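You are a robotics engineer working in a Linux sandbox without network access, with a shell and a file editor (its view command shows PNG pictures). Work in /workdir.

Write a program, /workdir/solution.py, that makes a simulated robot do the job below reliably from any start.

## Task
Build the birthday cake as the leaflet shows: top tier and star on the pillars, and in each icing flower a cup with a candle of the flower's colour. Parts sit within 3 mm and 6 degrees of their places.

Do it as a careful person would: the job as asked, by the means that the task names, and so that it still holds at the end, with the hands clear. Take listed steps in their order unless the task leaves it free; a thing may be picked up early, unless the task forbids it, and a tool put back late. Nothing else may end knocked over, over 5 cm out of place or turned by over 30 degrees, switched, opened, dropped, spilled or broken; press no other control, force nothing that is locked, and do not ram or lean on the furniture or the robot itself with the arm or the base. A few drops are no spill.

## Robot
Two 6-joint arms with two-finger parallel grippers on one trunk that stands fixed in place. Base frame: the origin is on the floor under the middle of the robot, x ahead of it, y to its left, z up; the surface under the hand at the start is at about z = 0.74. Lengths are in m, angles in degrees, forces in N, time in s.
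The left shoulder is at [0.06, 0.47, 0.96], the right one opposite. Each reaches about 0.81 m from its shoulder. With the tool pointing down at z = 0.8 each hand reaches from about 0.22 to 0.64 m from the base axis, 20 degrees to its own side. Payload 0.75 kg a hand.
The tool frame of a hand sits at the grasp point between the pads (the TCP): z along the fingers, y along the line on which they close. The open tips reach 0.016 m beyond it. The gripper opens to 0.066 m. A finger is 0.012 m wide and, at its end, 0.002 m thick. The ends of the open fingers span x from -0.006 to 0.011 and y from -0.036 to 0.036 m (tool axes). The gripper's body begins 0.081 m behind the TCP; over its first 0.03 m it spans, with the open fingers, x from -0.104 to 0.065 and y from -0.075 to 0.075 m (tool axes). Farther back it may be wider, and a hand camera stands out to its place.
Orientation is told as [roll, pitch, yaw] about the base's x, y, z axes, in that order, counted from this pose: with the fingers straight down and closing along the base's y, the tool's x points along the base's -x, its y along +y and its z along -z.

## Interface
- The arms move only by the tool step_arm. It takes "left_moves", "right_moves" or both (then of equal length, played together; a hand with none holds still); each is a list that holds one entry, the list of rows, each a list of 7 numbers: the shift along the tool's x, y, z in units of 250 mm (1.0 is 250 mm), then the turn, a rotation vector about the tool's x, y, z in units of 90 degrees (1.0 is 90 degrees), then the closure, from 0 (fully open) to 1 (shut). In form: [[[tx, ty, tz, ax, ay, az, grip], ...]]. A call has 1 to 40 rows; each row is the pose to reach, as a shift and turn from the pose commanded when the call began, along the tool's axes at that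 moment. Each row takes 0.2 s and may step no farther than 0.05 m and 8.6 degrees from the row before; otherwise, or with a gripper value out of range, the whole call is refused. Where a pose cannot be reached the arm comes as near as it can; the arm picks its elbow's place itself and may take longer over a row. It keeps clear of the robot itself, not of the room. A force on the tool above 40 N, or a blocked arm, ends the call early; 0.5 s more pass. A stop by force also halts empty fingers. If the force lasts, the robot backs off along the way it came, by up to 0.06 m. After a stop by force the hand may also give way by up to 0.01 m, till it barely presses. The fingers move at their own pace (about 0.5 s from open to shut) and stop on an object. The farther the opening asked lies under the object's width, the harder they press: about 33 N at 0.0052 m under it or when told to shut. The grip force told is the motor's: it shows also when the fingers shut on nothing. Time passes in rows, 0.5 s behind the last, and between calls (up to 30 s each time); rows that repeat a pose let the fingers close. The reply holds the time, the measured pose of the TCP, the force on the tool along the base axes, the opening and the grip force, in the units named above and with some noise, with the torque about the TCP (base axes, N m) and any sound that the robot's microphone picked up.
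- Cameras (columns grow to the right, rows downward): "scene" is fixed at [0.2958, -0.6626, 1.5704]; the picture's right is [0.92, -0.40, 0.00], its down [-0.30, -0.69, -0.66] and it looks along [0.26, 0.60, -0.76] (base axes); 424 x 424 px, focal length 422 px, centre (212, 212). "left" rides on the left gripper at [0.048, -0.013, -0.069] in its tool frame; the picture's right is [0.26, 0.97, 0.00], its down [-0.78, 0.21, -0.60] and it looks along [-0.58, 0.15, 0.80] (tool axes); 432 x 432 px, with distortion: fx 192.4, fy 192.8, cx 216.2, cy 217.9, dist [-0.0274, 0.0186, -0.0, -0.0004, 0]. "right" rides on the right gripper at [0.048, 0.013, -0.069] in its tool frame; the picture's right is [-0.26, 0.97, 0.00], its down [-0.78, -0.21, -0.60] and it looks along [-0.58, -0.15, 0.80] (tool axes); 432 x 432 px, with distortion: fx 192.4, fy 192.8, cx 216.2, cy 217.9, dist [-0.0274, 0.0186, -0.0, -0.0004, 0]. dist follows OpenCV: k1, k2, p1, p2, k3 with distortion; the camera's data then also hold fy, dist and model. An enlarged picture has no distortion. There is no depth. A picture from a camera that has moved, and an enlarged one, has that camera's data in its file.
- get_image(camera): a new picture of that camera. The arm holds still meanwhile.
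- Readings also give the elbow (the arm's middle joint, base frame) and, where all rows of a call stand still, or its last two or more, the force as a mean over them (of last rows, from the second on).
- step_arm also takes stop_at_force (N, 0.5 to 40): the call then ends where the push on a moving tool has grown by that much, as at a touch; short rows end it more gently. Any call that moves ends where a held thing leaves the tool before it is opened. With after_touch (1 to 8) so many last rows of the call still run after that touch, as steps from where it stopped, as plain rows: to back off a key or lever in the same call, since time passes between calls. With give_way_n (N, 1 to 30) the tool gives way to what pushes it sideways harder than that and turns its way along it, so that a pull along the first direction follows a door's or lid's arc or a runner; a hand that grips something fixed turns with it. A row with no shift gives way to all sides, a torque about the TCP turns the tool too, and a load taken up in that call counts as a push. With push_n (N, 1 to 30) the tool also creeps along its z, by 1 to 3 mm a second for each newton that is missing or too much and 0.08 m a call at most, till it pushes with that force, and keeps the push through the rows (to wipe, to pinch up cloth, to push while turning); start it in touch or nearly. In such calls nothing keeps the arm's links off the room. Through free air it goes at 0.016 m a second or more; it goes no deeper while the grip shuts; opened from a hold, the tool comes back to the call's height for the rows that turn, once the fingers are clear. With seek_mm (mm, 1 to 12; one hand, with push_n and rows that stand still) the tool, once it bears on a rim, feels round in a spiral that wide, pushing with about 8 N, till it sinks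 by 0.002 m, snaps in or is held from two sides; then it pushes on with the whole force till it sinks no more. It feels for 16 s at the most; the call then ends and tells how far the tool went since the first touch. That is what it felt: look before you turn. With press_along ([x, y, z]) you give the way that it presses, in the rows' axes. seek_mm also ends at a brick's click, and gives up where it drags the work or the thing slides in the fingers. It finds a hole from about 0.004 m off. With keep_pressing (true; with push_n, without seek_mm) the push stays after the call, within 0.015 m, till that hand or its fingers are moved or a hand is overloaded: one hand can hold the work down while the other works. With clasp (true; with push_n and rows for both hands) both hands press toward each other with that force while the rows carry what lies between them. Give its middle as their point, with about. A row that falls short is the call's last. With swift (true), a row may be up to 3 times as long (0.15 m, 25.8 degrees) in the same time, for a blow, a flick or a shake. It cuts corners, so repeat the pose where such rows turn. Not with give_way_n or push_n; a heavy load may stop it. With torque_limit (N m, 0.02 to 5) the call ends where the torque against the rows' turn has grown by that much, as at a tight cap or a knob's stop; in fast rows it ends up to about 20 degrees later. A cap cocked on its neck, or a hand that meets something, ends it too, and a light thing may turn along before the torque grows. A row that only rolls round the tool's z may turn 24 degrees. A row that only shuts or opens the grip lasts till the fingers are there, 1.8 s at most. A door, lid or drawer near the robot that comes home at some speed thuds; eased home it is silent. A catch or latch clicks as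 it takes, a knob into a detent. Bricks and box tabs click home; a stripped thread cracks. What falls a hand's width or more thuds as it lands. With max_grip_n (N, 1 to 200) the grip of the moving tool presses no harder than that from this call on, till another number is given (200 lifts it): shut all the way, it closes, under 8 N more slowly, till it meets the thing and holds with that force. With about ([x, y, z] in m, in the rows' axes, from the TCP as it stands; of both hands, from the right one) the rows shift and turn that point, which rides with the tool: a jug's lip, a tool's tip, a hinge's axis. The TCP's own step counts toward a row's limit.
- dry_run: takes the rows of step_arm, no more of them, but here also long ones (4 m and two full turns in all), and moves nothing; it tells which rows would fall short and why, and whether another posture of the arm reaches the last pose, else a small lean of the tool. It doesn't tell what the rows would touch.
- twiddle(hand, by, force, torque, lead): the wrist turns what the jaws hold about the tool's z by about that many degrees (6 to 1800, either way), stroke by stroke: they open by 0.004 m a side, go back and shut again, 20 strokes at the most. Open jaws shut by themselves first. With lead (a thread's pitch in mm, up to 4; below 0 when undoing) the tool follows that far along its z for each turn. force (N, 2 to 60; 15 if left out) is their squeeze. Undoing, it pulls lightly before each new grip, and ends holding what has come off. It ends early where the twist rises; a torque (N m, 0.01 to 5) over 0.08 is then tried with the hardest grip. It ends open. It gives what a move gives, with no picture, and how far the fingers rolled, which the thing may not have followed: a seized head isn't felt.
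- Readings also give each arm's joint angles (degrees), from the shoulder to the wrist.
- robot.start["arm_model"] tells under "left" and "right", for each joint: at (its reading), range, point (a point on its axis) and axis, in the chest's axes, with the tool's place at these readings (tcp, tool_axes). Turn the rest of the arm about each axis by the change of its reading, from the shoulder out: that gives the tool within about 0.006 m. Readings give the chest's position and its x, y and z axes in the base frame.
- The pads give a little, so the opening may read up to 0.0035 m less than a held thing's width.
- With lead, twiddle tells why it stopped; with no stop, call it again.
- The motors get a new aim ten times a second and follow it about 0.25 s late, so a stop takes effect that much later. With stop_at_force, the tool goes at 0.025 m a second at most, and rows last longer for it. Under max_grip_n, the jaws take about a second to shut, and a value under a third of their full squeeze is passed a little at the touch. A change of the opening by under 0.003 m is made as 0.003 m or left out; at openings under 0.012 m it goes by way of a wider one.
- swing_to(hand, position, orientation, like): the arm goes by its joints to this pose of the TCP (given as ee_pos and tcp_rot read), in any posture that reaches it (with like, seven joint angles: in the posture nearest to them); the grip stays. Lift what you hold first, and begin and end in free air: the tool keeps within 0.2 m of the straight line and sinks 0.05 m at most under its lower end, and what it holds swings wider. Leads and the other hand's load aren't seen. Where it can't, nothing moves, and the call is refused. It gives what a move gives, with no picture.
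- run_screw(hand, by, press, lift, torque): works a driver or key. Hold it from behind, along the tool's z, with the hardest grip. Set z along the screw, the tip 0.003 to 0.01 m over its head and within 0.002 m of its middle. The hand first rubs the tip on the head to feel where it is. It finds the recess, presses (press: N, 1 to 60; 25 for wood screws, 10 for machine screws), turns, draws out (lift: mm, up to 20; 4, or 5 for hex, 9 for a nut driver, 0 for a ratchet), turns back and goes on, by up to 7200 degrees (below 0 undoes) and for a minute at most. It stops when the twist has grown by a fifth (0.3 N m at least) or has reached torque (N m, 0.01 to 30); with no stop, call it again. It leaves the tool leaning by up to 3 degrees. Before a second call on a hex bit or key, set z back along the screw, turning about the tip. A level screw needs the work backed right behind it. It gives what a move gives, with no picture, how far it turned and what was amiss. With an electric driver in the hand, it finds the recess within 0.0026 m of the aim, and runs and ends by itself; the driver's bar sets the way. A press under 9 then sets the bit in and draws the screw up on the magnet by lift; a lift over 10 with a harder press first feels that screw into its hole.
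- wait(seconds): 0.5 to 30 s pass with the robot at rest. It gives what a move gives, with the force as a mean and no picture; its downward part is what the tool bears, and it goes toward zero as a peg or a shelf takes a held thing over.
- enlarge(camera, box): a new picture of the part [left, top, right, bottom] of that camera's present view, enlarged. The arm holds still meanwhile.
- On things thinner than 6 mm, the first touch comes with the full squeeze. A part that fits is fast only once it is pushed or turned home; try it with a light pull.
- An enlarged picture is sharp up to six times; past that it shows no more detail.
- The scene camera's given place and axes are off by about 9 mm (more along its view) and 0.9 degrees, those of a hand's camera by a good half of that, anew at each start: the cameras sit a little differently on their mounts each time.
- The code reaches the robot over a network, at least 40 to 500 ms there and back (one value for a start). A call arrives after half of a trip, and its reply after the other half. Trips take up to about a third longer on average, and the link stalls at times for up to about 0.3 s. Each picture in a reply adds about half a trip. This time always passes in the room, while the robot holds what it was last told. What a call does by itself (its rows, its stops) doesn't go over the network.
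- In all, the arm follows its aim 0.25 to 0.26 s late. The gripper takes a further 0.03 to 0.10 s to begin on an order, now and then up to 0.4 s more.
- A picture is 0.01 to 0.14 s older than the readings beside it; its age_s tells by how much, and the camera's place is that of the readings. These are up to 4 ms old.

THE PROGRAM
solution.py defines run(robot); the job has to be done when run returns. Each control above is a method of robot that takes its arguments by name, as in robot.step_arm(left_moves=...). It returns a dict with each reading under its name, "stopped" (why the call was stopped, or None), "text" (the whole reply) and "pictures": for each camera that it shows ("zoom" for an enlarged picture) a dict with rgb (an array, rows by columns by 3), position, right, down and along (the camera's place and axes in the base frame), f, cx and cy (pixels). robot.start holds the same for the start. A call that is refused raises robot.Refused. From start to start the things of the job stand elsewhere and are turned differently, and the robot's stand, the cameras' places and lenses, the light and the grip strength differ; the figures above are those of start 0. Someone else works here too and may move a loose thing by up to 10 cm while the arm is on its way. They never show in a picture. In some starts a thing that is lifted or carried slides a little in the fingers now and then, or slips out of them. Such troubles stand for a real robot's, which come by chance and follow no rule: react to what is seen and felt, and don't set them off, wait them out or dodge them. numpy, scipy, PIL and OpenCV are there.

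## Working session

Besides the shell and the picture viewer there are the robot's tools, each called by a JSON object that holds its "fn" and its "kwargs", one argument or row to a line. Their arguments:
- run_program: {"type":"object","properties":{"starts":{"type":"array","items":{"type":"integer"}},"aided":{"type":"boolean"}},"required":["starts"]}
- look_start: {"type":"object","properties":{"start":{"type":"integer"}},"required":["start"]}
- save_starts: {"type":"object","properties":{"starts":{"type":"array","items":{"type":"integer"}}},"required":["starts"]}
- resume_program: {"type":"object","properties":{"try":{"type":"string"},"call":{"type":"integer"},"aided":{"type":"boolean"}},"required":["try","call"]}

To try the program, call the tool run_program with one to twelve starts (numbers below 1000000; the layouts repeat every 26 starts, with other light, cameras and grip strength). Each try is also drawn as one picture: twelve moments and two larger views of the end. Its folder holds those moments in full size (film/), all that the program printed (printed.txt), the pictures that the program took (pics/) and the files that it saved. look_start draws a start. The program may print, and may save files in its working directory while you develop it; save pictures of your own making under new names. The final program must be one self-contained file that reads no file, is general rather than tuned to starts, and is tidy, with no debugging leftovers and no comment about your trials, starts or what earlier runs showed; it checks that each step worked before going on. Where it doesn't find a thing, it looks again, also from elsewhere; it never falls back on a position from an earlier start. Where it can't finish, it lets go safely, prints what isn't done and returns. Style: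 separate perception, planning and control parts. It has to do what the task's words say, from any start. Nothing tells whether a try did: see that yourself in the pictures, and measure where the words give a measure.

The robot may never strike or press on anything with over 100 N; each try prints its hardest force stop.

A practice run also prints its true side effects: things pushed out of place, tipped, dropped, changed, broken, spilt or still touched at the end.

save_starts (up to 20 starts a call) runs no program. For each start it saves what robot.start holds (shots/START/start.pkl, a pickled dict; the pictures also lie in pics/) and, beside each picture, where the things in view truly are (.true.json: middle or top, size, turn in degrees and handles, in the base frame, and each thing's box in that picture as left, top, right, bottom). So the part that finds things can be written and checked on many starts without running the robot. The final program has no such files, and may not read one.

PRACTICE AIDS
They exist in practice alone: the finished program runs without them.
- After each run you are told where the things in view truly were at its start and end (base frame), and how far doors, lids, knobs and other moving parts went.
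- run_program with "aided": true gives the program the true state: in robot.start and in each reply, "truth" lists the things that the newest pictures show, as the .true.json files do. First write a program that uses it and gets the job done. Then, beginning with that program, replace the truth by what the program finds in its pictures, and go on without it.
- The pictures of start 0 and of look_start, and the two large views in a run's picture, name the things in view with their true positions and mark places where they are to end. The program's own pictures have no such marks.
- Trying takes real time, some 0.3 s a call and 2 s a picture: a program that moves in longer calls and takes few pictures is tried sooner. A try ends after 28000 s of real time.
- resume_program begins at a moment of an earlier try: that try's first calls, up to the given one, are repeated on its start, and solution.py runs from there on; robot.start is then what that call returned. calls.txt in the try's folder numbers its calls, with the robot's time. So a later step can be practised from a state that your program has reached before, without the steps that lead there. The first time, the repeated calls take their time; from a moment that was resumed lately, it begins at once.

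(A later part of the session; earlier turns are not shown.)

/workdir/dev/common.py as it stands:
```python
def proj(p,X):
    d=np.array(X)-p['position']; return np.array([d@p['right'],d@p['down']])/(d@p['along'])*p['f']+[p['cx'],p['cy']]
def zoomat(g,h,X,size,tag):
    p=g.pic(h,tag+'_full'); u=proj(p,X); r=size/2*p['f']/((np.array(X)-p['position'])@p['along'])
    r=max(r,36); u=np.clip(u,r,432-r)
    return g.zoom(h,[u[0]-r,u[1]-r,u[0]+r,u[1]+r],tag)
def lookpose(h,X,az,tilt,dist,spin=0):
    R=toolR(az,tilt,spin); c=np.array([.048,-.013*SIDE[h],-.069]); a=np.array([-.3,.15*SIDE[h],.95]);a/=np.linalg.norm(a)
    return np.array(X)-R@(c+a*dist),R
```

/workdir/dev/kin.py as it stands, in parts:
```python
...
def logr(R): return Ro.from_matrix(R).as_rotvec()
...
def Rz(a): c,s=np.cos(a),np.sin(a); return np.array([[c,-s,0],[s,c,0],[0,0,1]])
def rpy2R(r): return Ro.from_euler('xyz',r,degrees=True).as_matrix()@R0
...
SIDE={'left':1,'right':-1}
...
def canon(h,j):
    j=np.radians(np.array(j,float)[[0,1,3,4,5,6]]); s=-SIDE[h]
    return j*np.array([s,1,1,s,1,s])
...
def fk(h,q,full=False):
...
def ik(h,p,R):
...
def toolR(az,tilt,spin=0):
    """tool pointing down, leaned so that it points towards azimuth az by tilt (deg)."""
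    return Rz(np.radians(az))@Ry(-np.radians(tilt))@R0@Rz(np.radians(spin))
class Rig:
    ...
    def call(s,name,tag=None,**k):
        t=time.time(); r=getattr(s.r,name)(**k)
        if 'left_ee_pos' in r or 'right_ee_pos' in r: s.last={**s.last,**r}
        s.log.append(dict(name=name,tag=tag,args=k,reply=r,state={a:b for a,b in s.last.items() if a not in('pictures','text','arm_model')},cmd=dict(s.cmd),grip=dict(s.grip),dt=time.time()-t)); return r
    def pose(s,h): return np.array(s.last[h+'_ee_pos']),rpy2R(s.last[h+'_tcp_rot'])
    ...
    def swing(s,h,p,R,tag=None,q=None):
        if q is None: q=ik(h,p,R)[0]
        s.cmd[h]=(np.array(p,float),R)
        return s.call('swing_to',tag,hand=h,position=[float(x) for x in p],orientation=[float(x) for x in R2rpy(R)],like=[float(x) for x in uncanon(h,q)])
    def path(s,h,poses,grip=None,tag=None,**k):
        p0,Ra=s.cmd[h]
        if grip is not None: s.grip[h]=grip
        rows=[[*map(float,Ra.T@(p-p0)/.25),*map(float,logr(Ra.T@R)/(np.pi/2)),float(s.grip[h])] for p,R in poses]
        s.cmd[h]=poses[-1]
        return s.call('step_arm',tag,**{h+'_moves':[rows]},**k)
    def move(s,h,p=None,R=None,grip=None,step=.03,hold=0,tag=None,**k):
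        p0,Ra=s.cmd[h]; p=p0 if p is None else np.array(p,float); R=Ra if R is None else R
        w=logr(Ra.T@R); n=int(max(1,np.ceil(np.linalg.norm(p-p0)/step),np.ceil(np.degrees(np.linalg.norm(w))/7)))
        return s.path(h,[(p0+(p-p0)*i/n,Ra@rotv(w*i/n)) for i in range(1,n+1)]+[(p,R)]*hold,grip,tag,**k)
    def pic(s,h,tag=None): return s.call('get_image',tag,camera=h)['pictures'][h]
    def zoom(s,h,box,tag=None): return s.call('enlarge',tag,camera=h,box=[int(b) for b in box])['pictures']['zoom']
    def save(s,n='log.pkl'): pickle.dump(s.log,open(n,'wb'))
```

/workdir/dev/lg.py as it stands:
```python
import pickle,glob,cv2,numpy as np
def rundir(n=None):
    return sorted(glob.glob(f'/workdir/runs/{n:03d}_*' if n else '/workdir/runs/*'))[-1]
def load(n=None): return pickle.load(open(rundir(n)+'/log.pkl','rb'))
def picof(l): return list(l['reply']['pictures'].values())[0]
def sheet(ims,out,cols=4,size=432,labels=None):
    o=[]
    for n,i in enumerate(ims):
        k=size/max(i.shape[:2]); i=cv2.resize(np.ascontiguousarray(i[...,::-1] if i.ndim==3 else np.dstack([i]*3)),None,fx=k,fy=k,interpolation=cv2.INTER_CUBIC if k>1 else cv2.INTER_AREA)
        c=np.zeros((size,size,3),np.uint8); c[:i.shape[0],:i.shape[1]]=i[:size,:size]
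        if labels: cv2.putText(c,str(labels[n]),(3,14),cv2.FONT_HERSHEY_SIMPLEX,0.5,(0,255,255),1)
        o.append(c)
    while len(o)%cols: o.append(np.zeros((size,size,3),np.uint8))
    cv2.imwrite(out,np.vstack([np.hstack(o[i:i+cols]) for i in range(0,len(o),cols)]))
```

View /tmp/a.png

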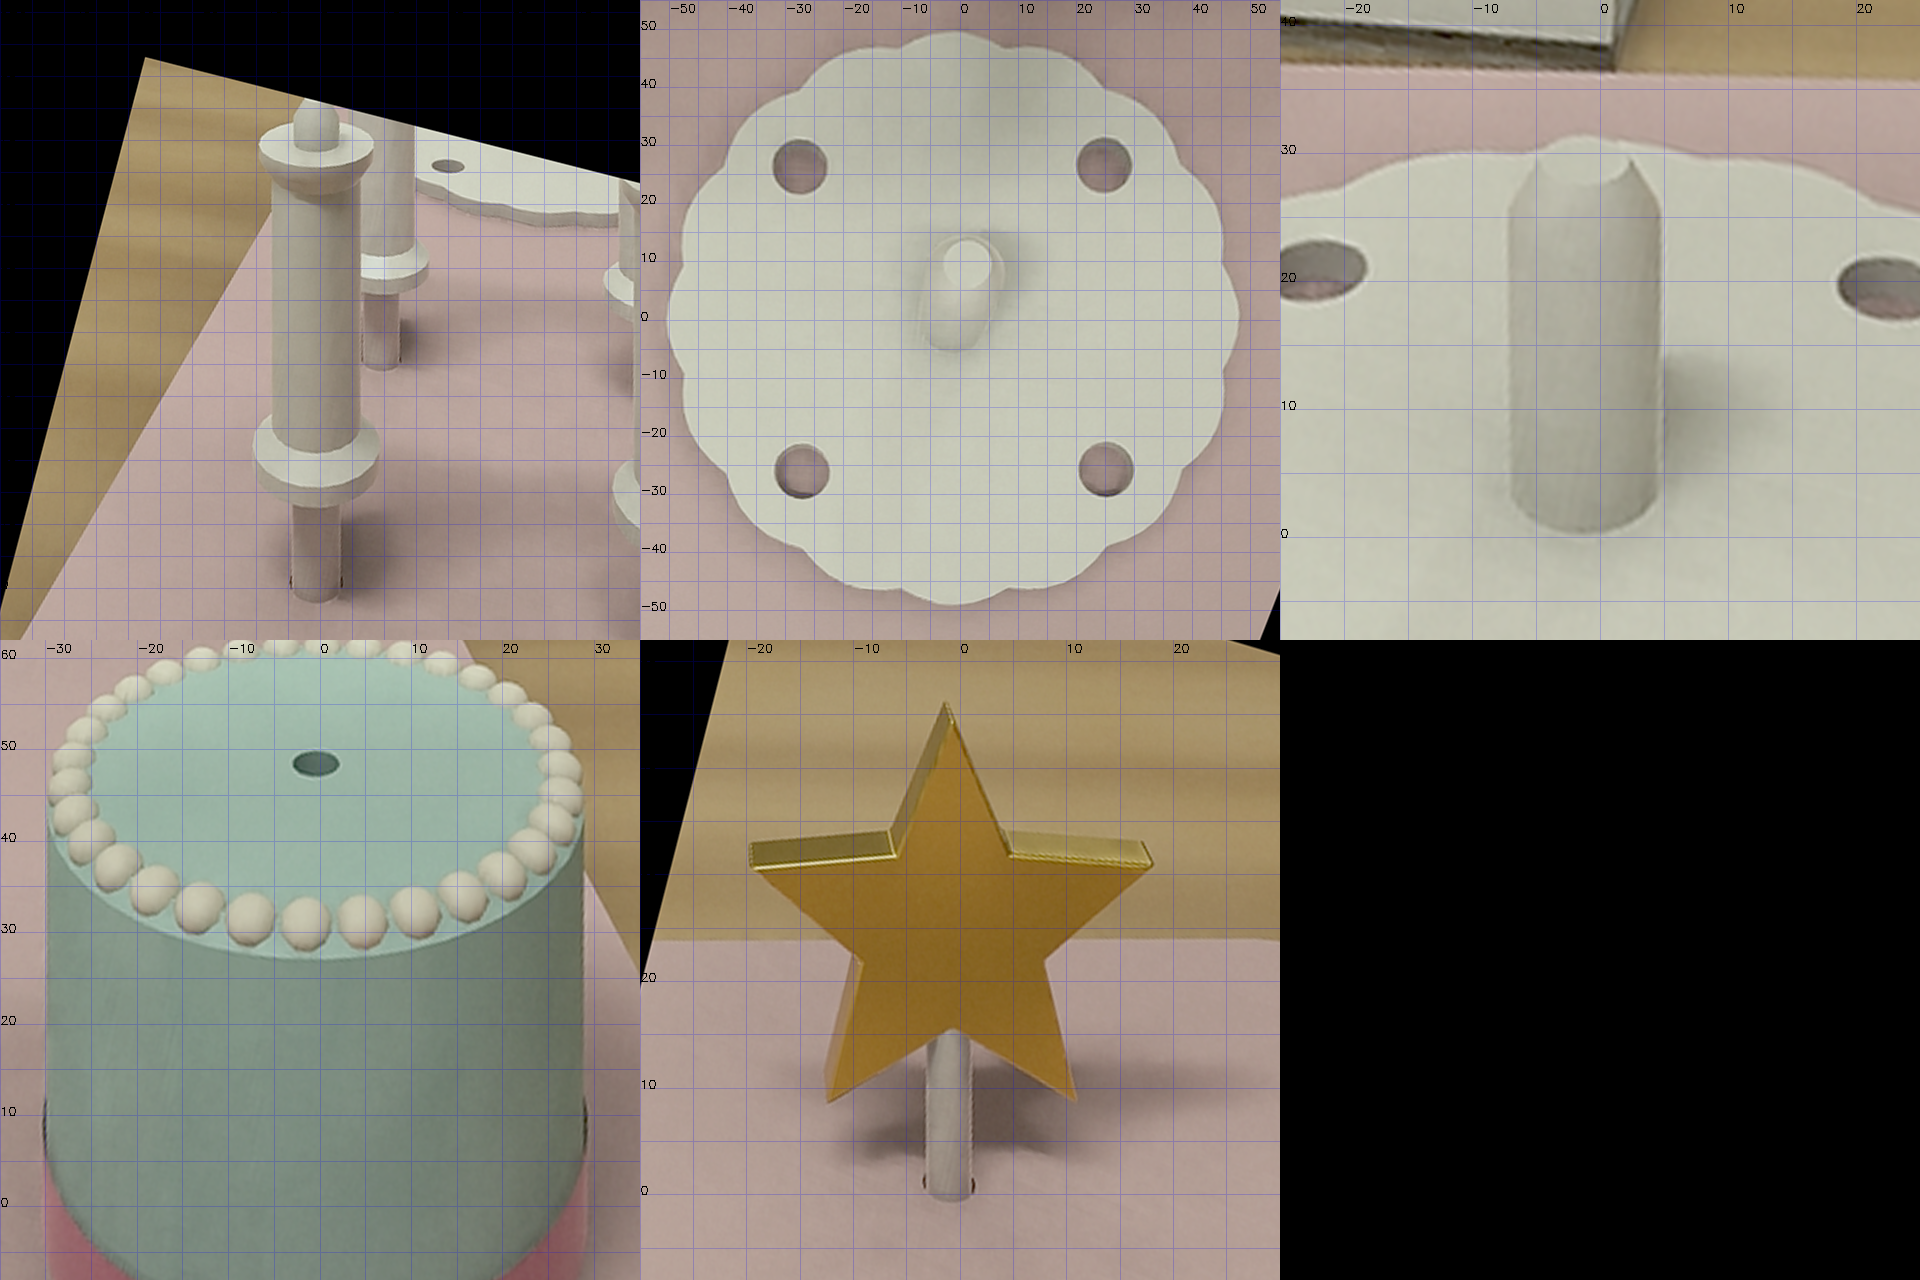

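```bash
cd /workdir/dev; cat > feas.py <<'E'
from kin import *
import json
def boxpts(x,y,z,st=.008):
    g=[np.linspace(a,b,max(2,int(np.ceil((b-a)/st))+1)) for a,b in (x,y,z)]
    P=np.stack(np.meshgrid(*g,indexing='ij'),-1); m=np.ones(P.shape[:3],bool); m[1:-1,1:-1,1:-1]=False; return P[m]
def hand(h,op):
    P=[]
    for z in np.arange(.016,-.072,-.004):
        x0=np.interp(-z,[-.016,0,.03,.045,.06],[0,-.0065,-.02,-.027,-.02]);x1=np.interp(-z,[-.016,0,.03,.045,.06],[.0085,.0125,.021,.029,.02]); t=np.interp(-z,[-.016,0,.02,.04],[.002,.008,.0175,.026])
        for s in(1,-1):
            for x in np.linspace(x0,x1,5): P+= [[x,s*(op/2+t),z],[x,s*op/2,z]]
    s=-SIDE[h]
    return np.vstack([P,boxpts((-.023,.023),(-.076,.076),(-.097,-.071)),boxpts((.023,.066),sorted((-.002*s,.026*s)),(-.093,-.066)),boxpts((-.04,.013),(-.02,.062),(-.132,-.097)),boxpts((-.105,-.05),(-.032,.032),(-.137,-.095)),boxpts((-.038,.038),(-.038,.038),(-.23,-.132),.015)])
def cyl(P,c,r,z0,z1):
    a=np.hypot(P[:,0]-c[0],P[:,1]-c[1])-r; b=np.maximum(z0-P[:,2],P[:,2]-z1)
    return (np.hypot(np.maximum(a,0),np.maximum(b,0))+np.minimum(np.maximum(a,b),0)).min()
def clear(P,obs): return min([P[:,2].min()-.76]+[cyl(P,*o) for o in obs])
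def options(h,G,obs,op,tilts=range(0,95,10),azs=range(0,360,10),gz=.010,need=.006,spins=(0,180)):
    H=hand(h,op); out=[]
    for sp in spins:
      for t in tilts:
        for az in azs:
            R=toolR(az,t,sp); p=G-R@[.004,0,gz]; Q=ik(h,p,R)
            if not Q or Q[0][2]<np.radians(27): continue
            Q2=ik(h,p+[0,0,.025],R)
            if not Q2 or Q2[0][2]<np.radians(22): continue
            cl=clear(H@R.T+p,obs)
            if cl>need: out.append((sp,t,az,cl,np.degrees(Q[0])))
    return out
def summ(o): return ''.join(('u' if sp else 'd')+(f'{min(ts):2d}-{max(ts):2d} ' if (ts:=[a[1] for a in o if a[0]==sp]) else '      ') for sp in (0,180))
if __name__=='__main__':
  for s in range(26):
    T=json.load(open(f'../shots/{s}/pics/000_scene.true.json'))['things']; c=np.array(T[0]['centre']); yaw=np.radians(T[0]['yaw'])
    F=[c+Rz(yaw+k*np.pi/3)@[.066,0,0] for k in range(6)]
    print(s)
    for h in ('right','left'):
        line=''
        for k in np.argsort([np.linalg.norm(f[:2]-[.06,-.47]) for f in F])[2:]:
            obs=[(c,.087,.74,.826),(c,.049,.82,.876),(c,.029,.82,.924),(c,.019,.82,.968)]+[(f,.004,.82,.885) for j,f in enumerate(F) if j!=k]
            line+=summ(options(h,np.r_[F[k][:2],.870],obs,.014))+'| '
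        print('   ',h[0],line)
E
time python3 feas.py
```

```text
0
    r d10-90 u20-80 | d80-90 u80-80 | d80-90 u80-80 | d      u      | 
    l d30-90 u20-80 | d      u      | d30-90 u30-80 | d80-90 u80-80 | 
1
    r d30-90 u30-80 | d80-90 u80-80 | d      u      | d      u      | 
    l d      u      | d 0-90 u 0-80 | d      u      | d20-90 u20-80 | 
2
    r d 0-90 u 0-80 | d 0-90 u 0-80 | d 0-90 u 0-80 | d 0- 0 u 0- 0 | 
    l d      u      | d10-90 u10-80 | d      u      | d20-90 u20-80 | 
3
    r d 0-90 u 0-80 | d80-90 u80-80 | d80-90 u80-80 | d      u      | 
    l d      u      | d 0-90 u 0-80 | d      u      | d10-90 u20-80 | 
4
    r d 0-90 u 0-80 | d80-90 u80-80 | d90-90 u      | d      u      | 
    l d      u      | d      u      | d      u      | d      u      | 
5
    r d 0-90 u 0-80 | d80-90 u80-80 | d80-90 u80-80 | d      u      | 
    l d      u      | d 0-90 u 0-80 | d80-90 u80-80 | d 0-90 u 0-80 | 
6
    r d 0-90 u 0-80 | d 0-90 u 0-80 | d 0-90 u 0-80 | d 0- 0 u 0- 0 | 
    l d20-90 u20-80 | d      u      | d20-90 u20-80 | d80-90 u80-80 | 
7
    r d20-90 u20-80 | d90-90 u      | d      u      | d      u      | 
    l d30-90 u30-80 | d      u      | d30-90 u30-80 | d90-90 u      | 
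8
    r d10-90 u20-80 | d80-90 u80-80 | d      u      | d      u      | 
    l d      u      | d20-90 u20-80 | d      u      | d50-90 u50-80 | 
9
    r d40-90 u60-80 | d80-90 u80-80 | d      u      | d      u      | 
    l d      u      | d30-90 u30-80 | d      u      | d80-90 u80-80 | 
10
    r d 0-90 u 0-80 | d 0-90 u 0-80 | d 0-90 u 0-80 | d 0- 0 u 0- 0 | 
    l d      u      | d 0-90 u 0-80 | d80-80 u      | d10-90 u10-80 | 
11
    r d 0-90 u 0-80 | d 0-90 u 0-80 | d 0-90 u 0-30 | d 0- 0 u 0- 0 | 
    l d      u      | d20-90 u20-80 | d      u      | d40-90 u30-80 | 
12
    r d30-90 u30-80 | d      u      | d      u      | d      u      | 
    l d      u      | d20-90 u20-80 | d      u      | d80-90 u80-80 | 
13
    r d10-90 u10-80 | d30-90 u30-80 | d      u      | d      u      | 
    l d      u      | d10-90 u10-80 | d      u      | d30-90 u20-80 | 
14
    r d 0-90 u 0-80 | d 0-90 u 0-80 | d 0-90 u 0-40 | d 0-10 u 0-10 | 
    l d20-90 u20-80 | d      u      | d20-90 u20-80 | d80-90 u      | 
15
    r d 0-90 u 0-80 | d80-90 u80-80 | d80-90 u80-80 | d      u      | 
    l d20-90 u20-80 | d      u      | d10-90 u20-80 | d70-90 u80-80 | 
16
    r d 0-90 u 0-80 | d 0-90 u 0-80 | d 0-80 u 0-80 | d      u      | 
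    l d20-90 u20-80 | d      u      | d20-90 u20-80 | d80-90 u80-80 | 
17
    r d10-90 u20-80 | d50-90 u40-80 | d      u      | d      u      | 
    l d      u      | d30-90 u30-80 | d      u      | d80-90 u80-80 | 
18
    r d 0-90 u 0-80 | d20-90 u20-80 | d      u      | d      u      | 
    l d      u      | d 0-90 u 0-80 | d80-90 u80-80 | d10-90 u20-80 | 
19
    r d 0-90 u 0-80 | d 0-90 u 0-80 | d 0-90 u 0-80 | d 0-10 u 0-10 | 
    l d20-90 u20-80 | d      u      | d10-90 u10-80 | d30-90 u30-80 | 
20
    r d30-90 u30-80 | d80-90 u80-80 | d      u      | d      u      | 
    l d10-90 u20-80 | d      u      | d20-90 u20-80 | d80-90 u80-80 | 
21
    r d 0-90 u 0-80 | d 0-90 u 0-80 | d 0-90 u 0-80 | d 0- 0 u 0- 0 | 
    l d      u      | d10-90 u10-80 | d      u      | d20-90 u20-80 | 
22
    r d30-90 u30-80 | d80-90 u80-80 | d      u      | d      u      | 
    l d10-90 u10-80 | d      u      | d10-90 u10-80 | d80-90 u80-80 | 
23
    r d40-90 u40-80 | d80-90 u80-80 | d      u      | d      u      | 
    l d10-90 u20-80 | d      u      | d20-90 u20-80 | d80-90 u80-80 | 
24
    r d 0-90 u 0-80 | d80-90 u80-80 | d80-90 u80-80 | d      u      | 
    l d      u      | d 0-90 u 0-80 | d      u      | d30-90 u20-80 | 
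25
    r d 0-90 u 0-80 | d 0-90 u 0-80 | d 0-90 u 0-80 | d      u      | 
    l d10-90 u20-80 | d      u      | d10-90 u20-80 | d30-90 u30-80 | 
real	0m29.287s
user	0m29.319s
sys	0m0.065s
```

```bash
cd /workdir/dev; cat >> kin.py <<'E'
def qfuse(h,st):
    q=canon(h,st[h+'_joint angles']); p,R,ax,pt=fk(h,q,True)
    J=np.array([np.r_[np.cross(a,p-o),a] for a,o in zip(ax,pt)]).T
    e=np.r_[np.array(st[h+'_ee_pos'])-p,logr(rpy2R(st[h+'_tcp_rot'])@R.T)]; W=np.r_[[1/.00008]*3,[1/.0006]*3]
    return q+np.linalg.lstsq(np.vstack([J*W[:,None],np.eye(6)/.0006]),np.r_[e*W,np.zeros(6)],rcond=None)[0]
E
cat > e4.py <<'E'
def run(robot):
    g=Rig(robot)
    Q={}
    for h,p,R in (('right',[.5,-.08,.92],toolR(60,40)),('left',[.4,.25,.9],toolR(-30,0))):
        g.swing(h,p,R); Q[h]=ik(h,np.array(p),R)[0]
    def go(ds,tag):
        a={}
        for h in SIDE:
            p0,Ra=g.cmd[h]; rows=[]
            for d in ds:
                p,R=fk(h,Q[h]+np.radians(d)*np.array([1,1,-1,1,1,1])); rows.append([*map(float,Ra.T@(p-p0)/.25),*map(float,logr(Ra.T@R)/(np.pi/2)),0.])
            g.cmd[h]=(p,R); a[h+'_moves']=[rows]
        g.call('step_arm',(tag,ds[-1]),**a)
    d=0
    for st,n in ((.05,50),(.15,20),(.4,8),(1.,4)):
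        for k in [1]*n+[-1]*int(n*1.4)+[1]*int(n*.4):
            d+=k*st; go([d],st)
    for i in range(8): go([d],'hold')
    for k in [1]*5+[-1]*5:
        go(list(d+k*np.arange(1,11)*.1),'ramp'); d+=k
    for i in range(8): go([d],'hold')
    g.save()
    h='right'; g.swing('left',[.3,.45,1.05],toolR(0,0))
    c=np.array([.392,-.1,.74]); u=np.array([np.cos(.6),np.sin(.6),0])
    g.swing(h,c-u*.135+[0,0,.15],toolR(34,30)); g.move(h,grip=1,hold=3)
    g.move(h,c-u*.135+[0,0,.04],step=.02); r=g.move(h,c-u*.135+[0,0,.005],step=.002,stop_at_force=8); print(r['stopped'],r['right_ee_pos'],r['right_force'])
    g.pic(h,'push'); g.zoom('scene',[100,190,240,330],'push')
    z=g.pose(h)[0][2]
    g.save()
E
cat kin.py common.py e4.py > ../solution.py
```

```text
(no output)
```

{"fn": "run_program", "kwargs": {
  "starts": [2],
  "aided": true
}}

```text
start 2: the program ran to its end; ended at 244 s after 263 calls; force stops 0; side effects: none; picture: runs/007_start2/film.png
truly, at the start (base frame, m): iced birthday cake middle [0.392, -0.1, 0.781], turned 116.0 degrees; spiked pillar middle [0.373, -0.317, 0.789], turned -87.0 degrees; spiked pillar middle [0.433, -0.313, 0.789], turned -87.0 degrees; spiked pillar middle [0.376, -0.372, 0.789], turned -87.0 degrees; spiked pillar middle [0.436, -0.368, 0.789], turned -87.0 degrees; separator plate middle [0.55, -0.337, 0.774], turned -87.0 degrees; small top tier middle [0.436, -0.445, 0.784], turned -87.0 degrees; gold star topper middle [0.585, -0.435, 0.774], turned -87.0 degrees; candle cup middle [0.528, 0.133, 0.747], turned 82.0 degrees; pink striped candle middle [0.48, 0.315, 0.773], turned -90.0 degrees; candle cup middle [0.392, 0.369, 0.747], turned -99.0 degrees; blue striped candle middle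 [0.545, 0.25, 0.773], turned -90.0 degrees; candle cup middle [0.412, 0.128, 0.747], turned 94.0 degrees; yellow striped candle middle [0.48, 0.185, 0.773], turned -90.0 degrees; candle cup middle [0.287, 0.195, 0.747], turned -165.0 degrees; pink striped candle middle [0.545, 0.185, 0.773], turned -90.0 degrees
truly, at the end (base frame, m): iced birthday cake middle [0.392, -0.1, 0.781], turned 116.0 degrees; spiked pillar middle [0.373, -0.317, 0.789], turned -87.0 degrees; spiked pillar middle [0.433, -0.313, 0.789], turned -87.0 degrees; spiked pillar middle [0.376, -0.372, 0.789], turned -87.0 degrees; spiked pillar middle [0.436, -0.368, 0.789], turned -87.0 degrees; separator plate middle [0.55, -0.337, 0.774], turned -87.0 degrees; small top tier middle [0.436, -0.445, 0.784], turned -87.0 degrees; gold star topper middle [0.585, -0.435, 0.774], turned -87.0 degrees; candle cup middle [0.528, 0.133, 0.747], turned 82.0 degrees; pink striped candle middle [0.48, 0.315, 0.773], turned -90.0 degrees; candle cup middle [0.392, 0.369, 0.747], turned -99.0 degrees; blue striped candle middle [0.545, 0.25, 0.773], turned -90.0 degrees; candle cup middle [0.412, 0.128, 0.747], turned 94.0 degrees; yellow striped candle middle [0.48, 0.185, 0.773], turned -90.0 degrees; candle cup middle [0.287, 0.195, 0.747], turned -165.0 degrees; pink striped candle middle [0.545, 0.185, 0.773], turned -90.0 degrees
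stopped in row 13 (right hand): the force on the tool changed by as much as was asked; the commanded pose now lies on the row's line, as far along as the tool got [0.2789, -0.1788, 0.7574] [-0.4, 0.5, -1.1]
```

```bash
cd /workdir/dev; python3 -c "import matplotlib" ; cat >> lg.py <<'E'
def plot(series,out,w=1500,hh=190,marks=()):
    rows=[]
    for name,ys in series:
        im=np.full((hh,w,3),255,np.uint8); ys=[np.array(y,float) for y in ys]; lo=min(np.nanmin(y) for y in ys); hi=max(np.nanmax(y) for y in ys)+1e-9
        Y=lambda v:int(hh-12-(v-lo)/(hi-lo)*(hh-24)); n=len(ys[0]); X=lambda i:int(45+i*(w-50)/n)
        stp=min([s for s in (.01,.02,.05,.1,.2,.5,1,2,5,10,20,50,100) if (hi-lo)/s<9])
        for v in np.arange(np.ceil(lo/stp)*stp,hi,stp): cv2.line(im,(45,Y(v)),(w,Y(v)),(220,220,220)); cv2.putText(im,f'{v:.2f}',(0,Y(v)+4),0,.38,(0,0,0))
        for m in marks: cv2.line(im,(X(m),0),(X(m),hh),(150,220,150))
        for y,c in zip(ys,[(200,0,0),(0,0,220),(0,140,0),(150,0,150)]):
            P=np.array([(X(i),Y(v)) for i,v in enumerate(y) if np.isfinite(v)]); cv2.polylines(im,[P],False,c)
            for p in P: cv2.circle(im,tuple(map(int,p)),1,c,-1)
        cv2.putText(im,name,(50,12),0,.5,(0,0,0)); rows.append(im)
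    cv2.imwrite(out,np.vstack(rows))
E
python3 - <<'E'
from kin import *; from lg import *
L=[l for l in load() if isinstance(l['tag'],tuple)]
E={h:np.degrees([qfuse(h,l['state'])-ik(h,*l['cmd'][h])[0] for l in L]) for h in SIDE}
d=np.array([l['tag'][1] for l in L]); m=[i for i in range(1,len(L)) if L[i]['tag'][0]!=L[i-1]['tag'][0]]
plot([('cmd',[d])]+[(f'e{j+1} blue right, red left',[E['right'][:,j],E['left'][:,j]]) for j in range(6)],'/tmp/a.png',marks=m)
print(np.degrees(qfuse('right',L[0]['state'])),np.degrees(qfuse('left',L[0]['state'])))
E
```

```text
[ 36.5836  28.5893  86.1004  29.5146  31.6941 -44.2934] [-32.9831  15.6133 100.8759  -0.1244  64.0893  -3.1143]Traceback (most recent call last):
  File "<string>", line 1, in <module>
    import matplotlib
ModuleNotFoundError: No module named 'matplotlib'
```

View /tmp/a.png

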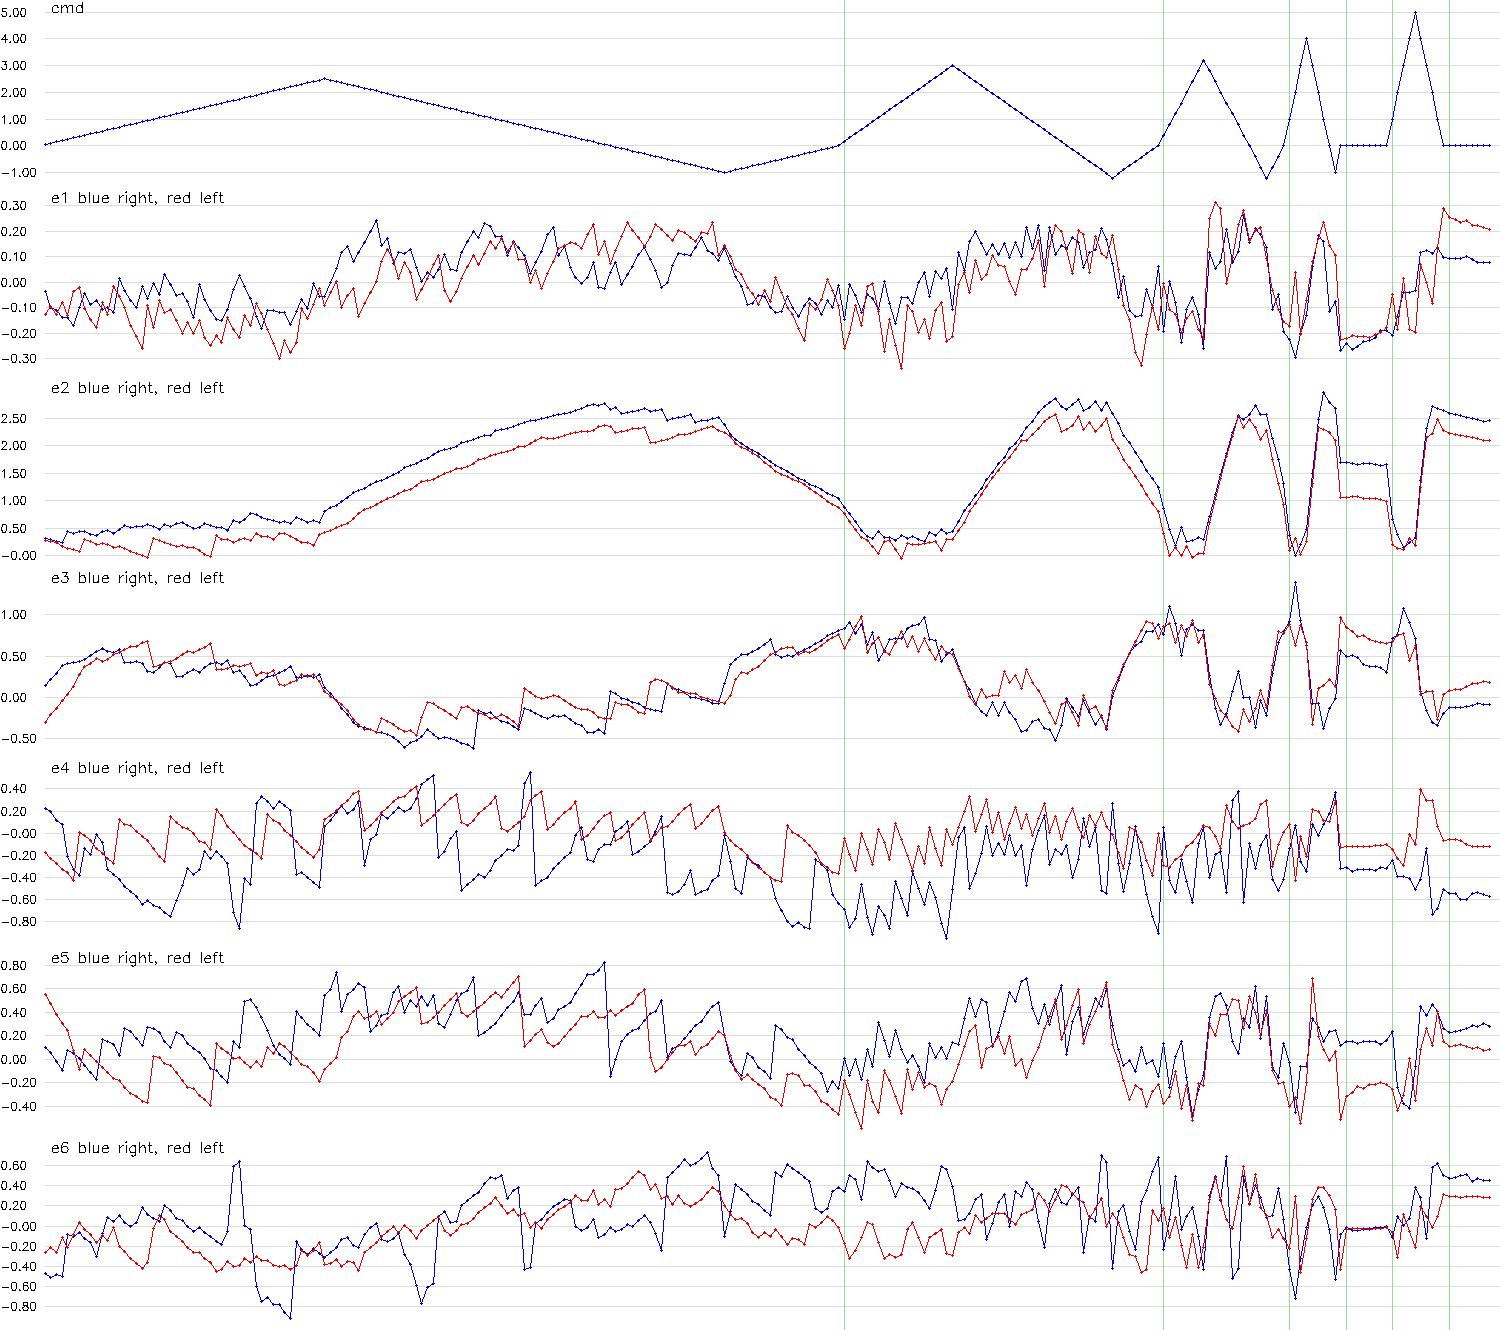

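```bash
cd /workdir/dev; python3 - <<'E'
from kin import *; from lg import *
L=[l for l in load() if isinstance(l['tag'],tuple)]
def er(h,l):
    p,R=fk(h,qfuse(h,l['state'])); A=Rz(qfuse(h,l['state'])[0]); return np.r_[A.T@(p-l['cmd'][h][0])*1000,np.degrees(A.T@logr(R@l['cmd'][h][1].T))]
E={h:np.array([er(h,l) for l in L]) for h in SIDE}
d=np.array([l['tag'][1] for l in L]); m=[i for i in range(1,len(L)) if L[i]['tag'][0]!=L[i-1]['tag'][0]]
plot([(f'{n} blue right, red left',[E['right'][:,j],E['left'][:,j]]) for j,n in enumerate(['radial','tang','z','rx','ry','rz'])],'/tmp/a.png',marks=m,hh=170)
sheet([picof(l)['rgb'] for l in load() if l['tag']=='push'],'/tmp/b.png',2,432)
E
```

```text
(no output)
```

View /tmp/a.png

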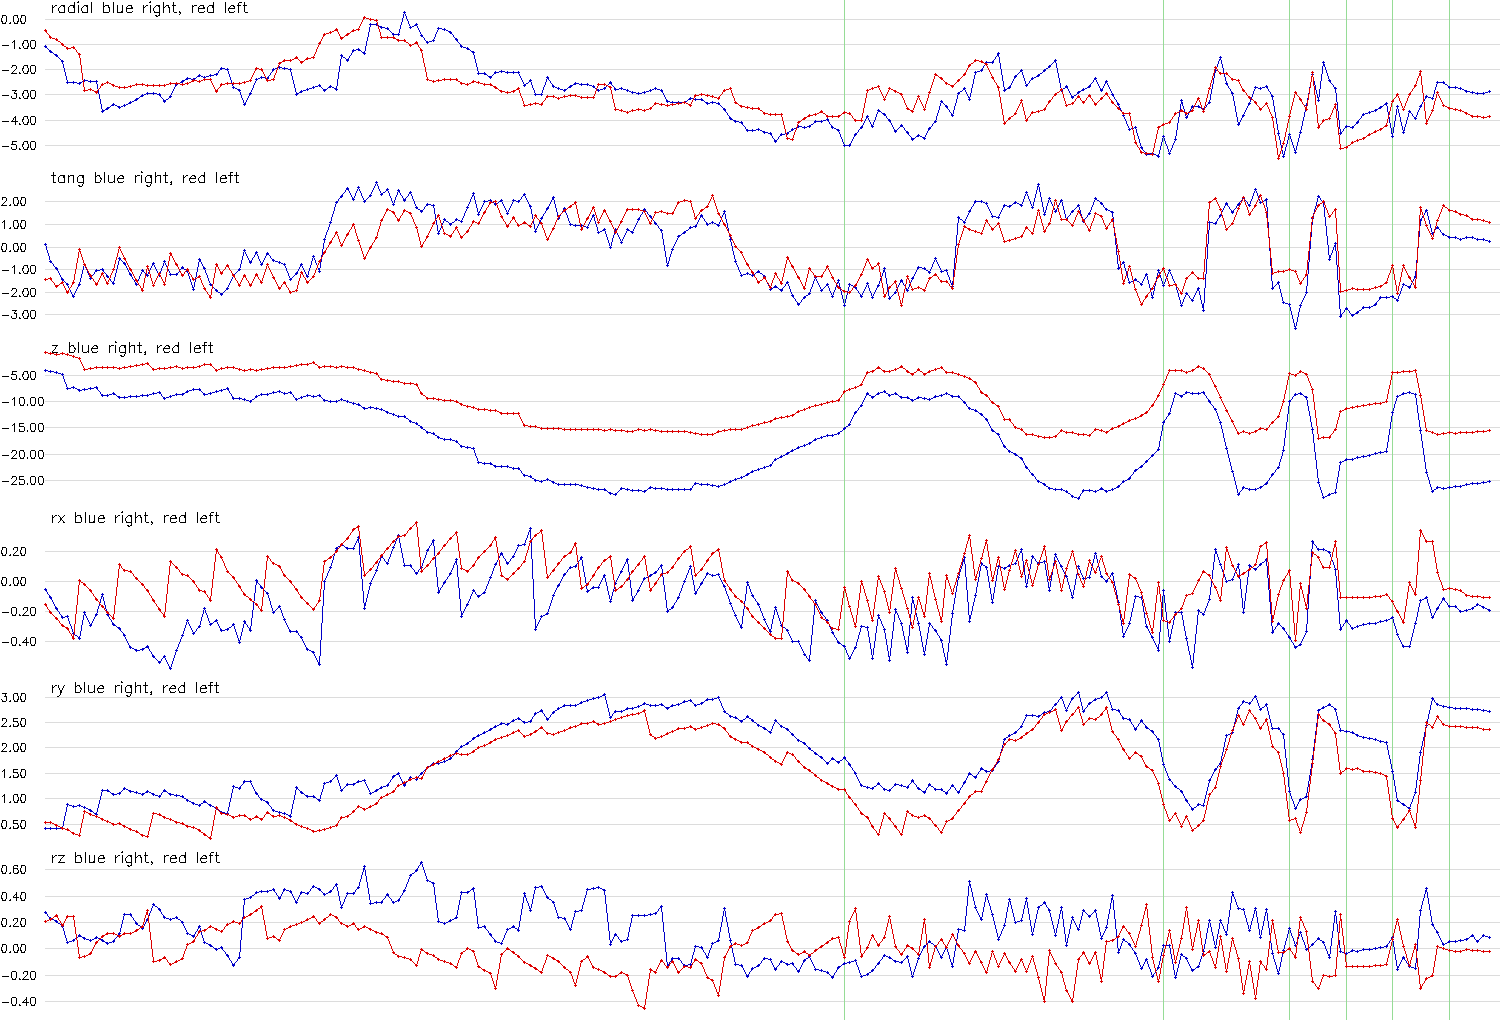

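```bash
cd /workdir/dev; python3 - <<'E'
from kin import *; from lg import *
L=[l for l in load() if isinstance(l['tag'],tuple)][:130]
Q={h:np.degrees([qfuse(h,l['state']) for l in L]) for h in SIDE}
plot([(f'dq{j+1} blue right, red left',[np.diff(Q['right'][:,j]),np.diff(Q['left'][:,j])]) for j in range(6)],'/tmp/a.png',hh=170)
E
```

```text
(no output)
```

View /tmp/a.png

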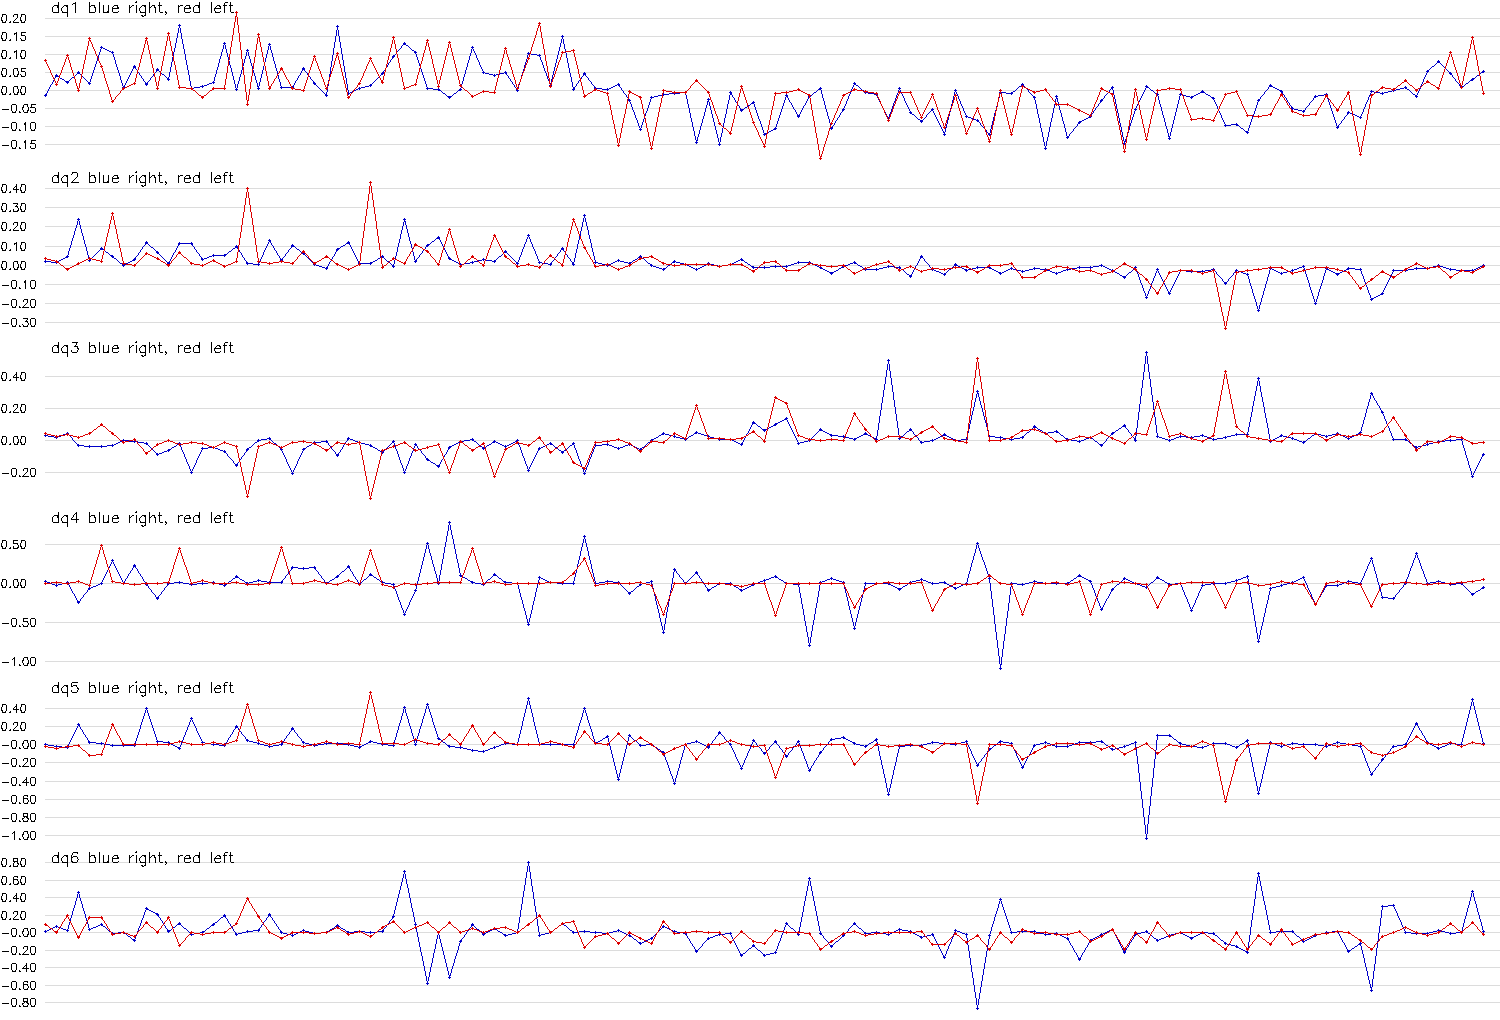

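```bash
cd /workdir/dev; cat > e5.py <<'E'
def run(robot):
    g=Rig(robot); h='left'
    p0=np.array([.45,.47,.92]); Ra=toolR(0,0); q0=ik(h,p0,Ra)[0]
    for mode in ('step','swing'):
      for nm,f in (('q6',lambda i:fk(h,q0+np.radians([0,0,0,0,0,.05*i]))),('y',lambda i:(p0+[0,.0002*i,0],Ra)),('q5',lambda i:fk(h,q0+np.radians([0,0,0,0,.05*i,0]))),('q4',lambda i:fk(h,q0+np.radians([0,0,0,.05*i,0,0])))):
        g.swing(h,p0+[0,0,.03],Ra); g.swing(h,p0,Ra)
        for i in range(1,31):
            if mode=='step': g.path(h,[f(i)],tag=(mode,nm))
            else: g.swing(h,*f(i),tag=(mode,nm))
    g.save()
E
cat kin.py common.py e5.py > ../solution.py
```

```text
(no output)
```

{"fn": "run_program", "kwargs": {
  "starts": [2]
}}

```text
start 2: the program ran to its end; ended at 213 s after 256 calls; force stops 0; side effects: none; picture: runs/008_start2/film.png
truly, at the start (base frame, m): iced birthday cake middle [0.392, -0.1, 0.781], turned 116.0 degrees; spiked pillar middle [0.373, -0.317, 0.789], turned -87.0 degrees; spiked pillar middle [0.433, -0.313, 0.789], turned -87.0 degrees; spiked pillar middle [0.376, -0.372, 0.789], turned -87.0 degrees; spiked pillar middle [0.436, -0.368, 0.789], turned -87.0 degrees; separator plate middle [0.55, -0.337, 0.774], turned -87.0 degrees; small top tier middle [0.436, -0.445, 0.784], turned -87.0 degrees; gold star topper middle [0.585, -0.435, 0.774], turned -87.0 degrees; candle cup middle [0.528, 0.133, 0.747], turned 82.0 degrees; pink striped candle middle [0.48, 0.315, 0.773], turned -90.0 degrees; candle cup middle [0.392, 0.369, 0.747], turned -99.0 degrees; blue striped candle middle [0.545, 0.25, 0.773], turned -90.0 degrees; candle cup middle [0.412, 0.128, 0.747], turned 94.0 degrees; yellow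 striped candle middle [0.48, 0.185, 0.773], turned -90.0 degrees; candle cup middle [0.287, 0.195, 0.747], turned -165.0 degrees; pink striped candle middle [0.545, 0.185, 0.773], turned -90.0 degrees
truly, at the end (base frame, m): iced birthday cake middle [0.392, -0.1, 0.781], turned 116.0 degrees; spiked pillar middle [0.373, -0.317, 0.789], turned -87.0 degrees; spiked pillar middle [0.433, -0.313, 0.789], turned -87.0 degrees; spiked pillar middle [0.376, -0.372, 0.789], turned -87.0 degrees; spiked pillar middle [0.436, -0.368, 0.789], turned -87.0 degrees; separator plate middle [0.55, -0.337, 0.774], turned -87.0 degrees; small top tier middle [0.436, -0.445, 0.784], turned -87.0 degrees; gold star topper middle [0.585, -0.435, 0.774], turned -87.0 degrees; candle cup middle [0.528, 0.133, 0.747], turned 82.0 degrees; pink striped candle middle [0.48, 0.315, 0.773], turned -90.0 degrees; candle cup middle [0.392, 0.369, 0.747], turned -99.0 degrees; blue striped candle middle [0.545, 0.25, 0.773], turned -90.0 degrees; candle cup middle [0.412, 0.128, 0.747], turned 94.0 degrees; yellow striped candle middle [0.48, 0.185, 0.773], turned -90.0 degrees; candle cup middle [0.287, 0.195, 0.747], turned -165.0 degrees; pink striped candle middle [0.545, 0.185, 0.773], turned -90.0 degrees
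```

```bash
cd /workdir/dev; python3 - <<'E'
from kin import *; from lg import *
L=[l for l in load() if isinstance(l['tag'],tuple)]; h='left'
Q=np.degrees([qfuse(h,l['state']) for l in L]); C=np.degrees([ik(h,*l['cmd'][h])[0] for l in L])
plot([(f'q{j+1}',[Q[:,j],C[:,j]]) for j in range(6)],'/tmp/a.png',hh=170,marks=range(0,240,30))
print([np.mean([l['dt'] for l in L if l['tag'][0]==m]) for m in('step','swing')],np.diff([l['state']['t'] for l in L])[[5,6,130,131]])
E
```

```text
[np.float64(0.31406272649765016), np.float64(0.2965236663818359)] [0.8 0.9 0.9 0.8]
```

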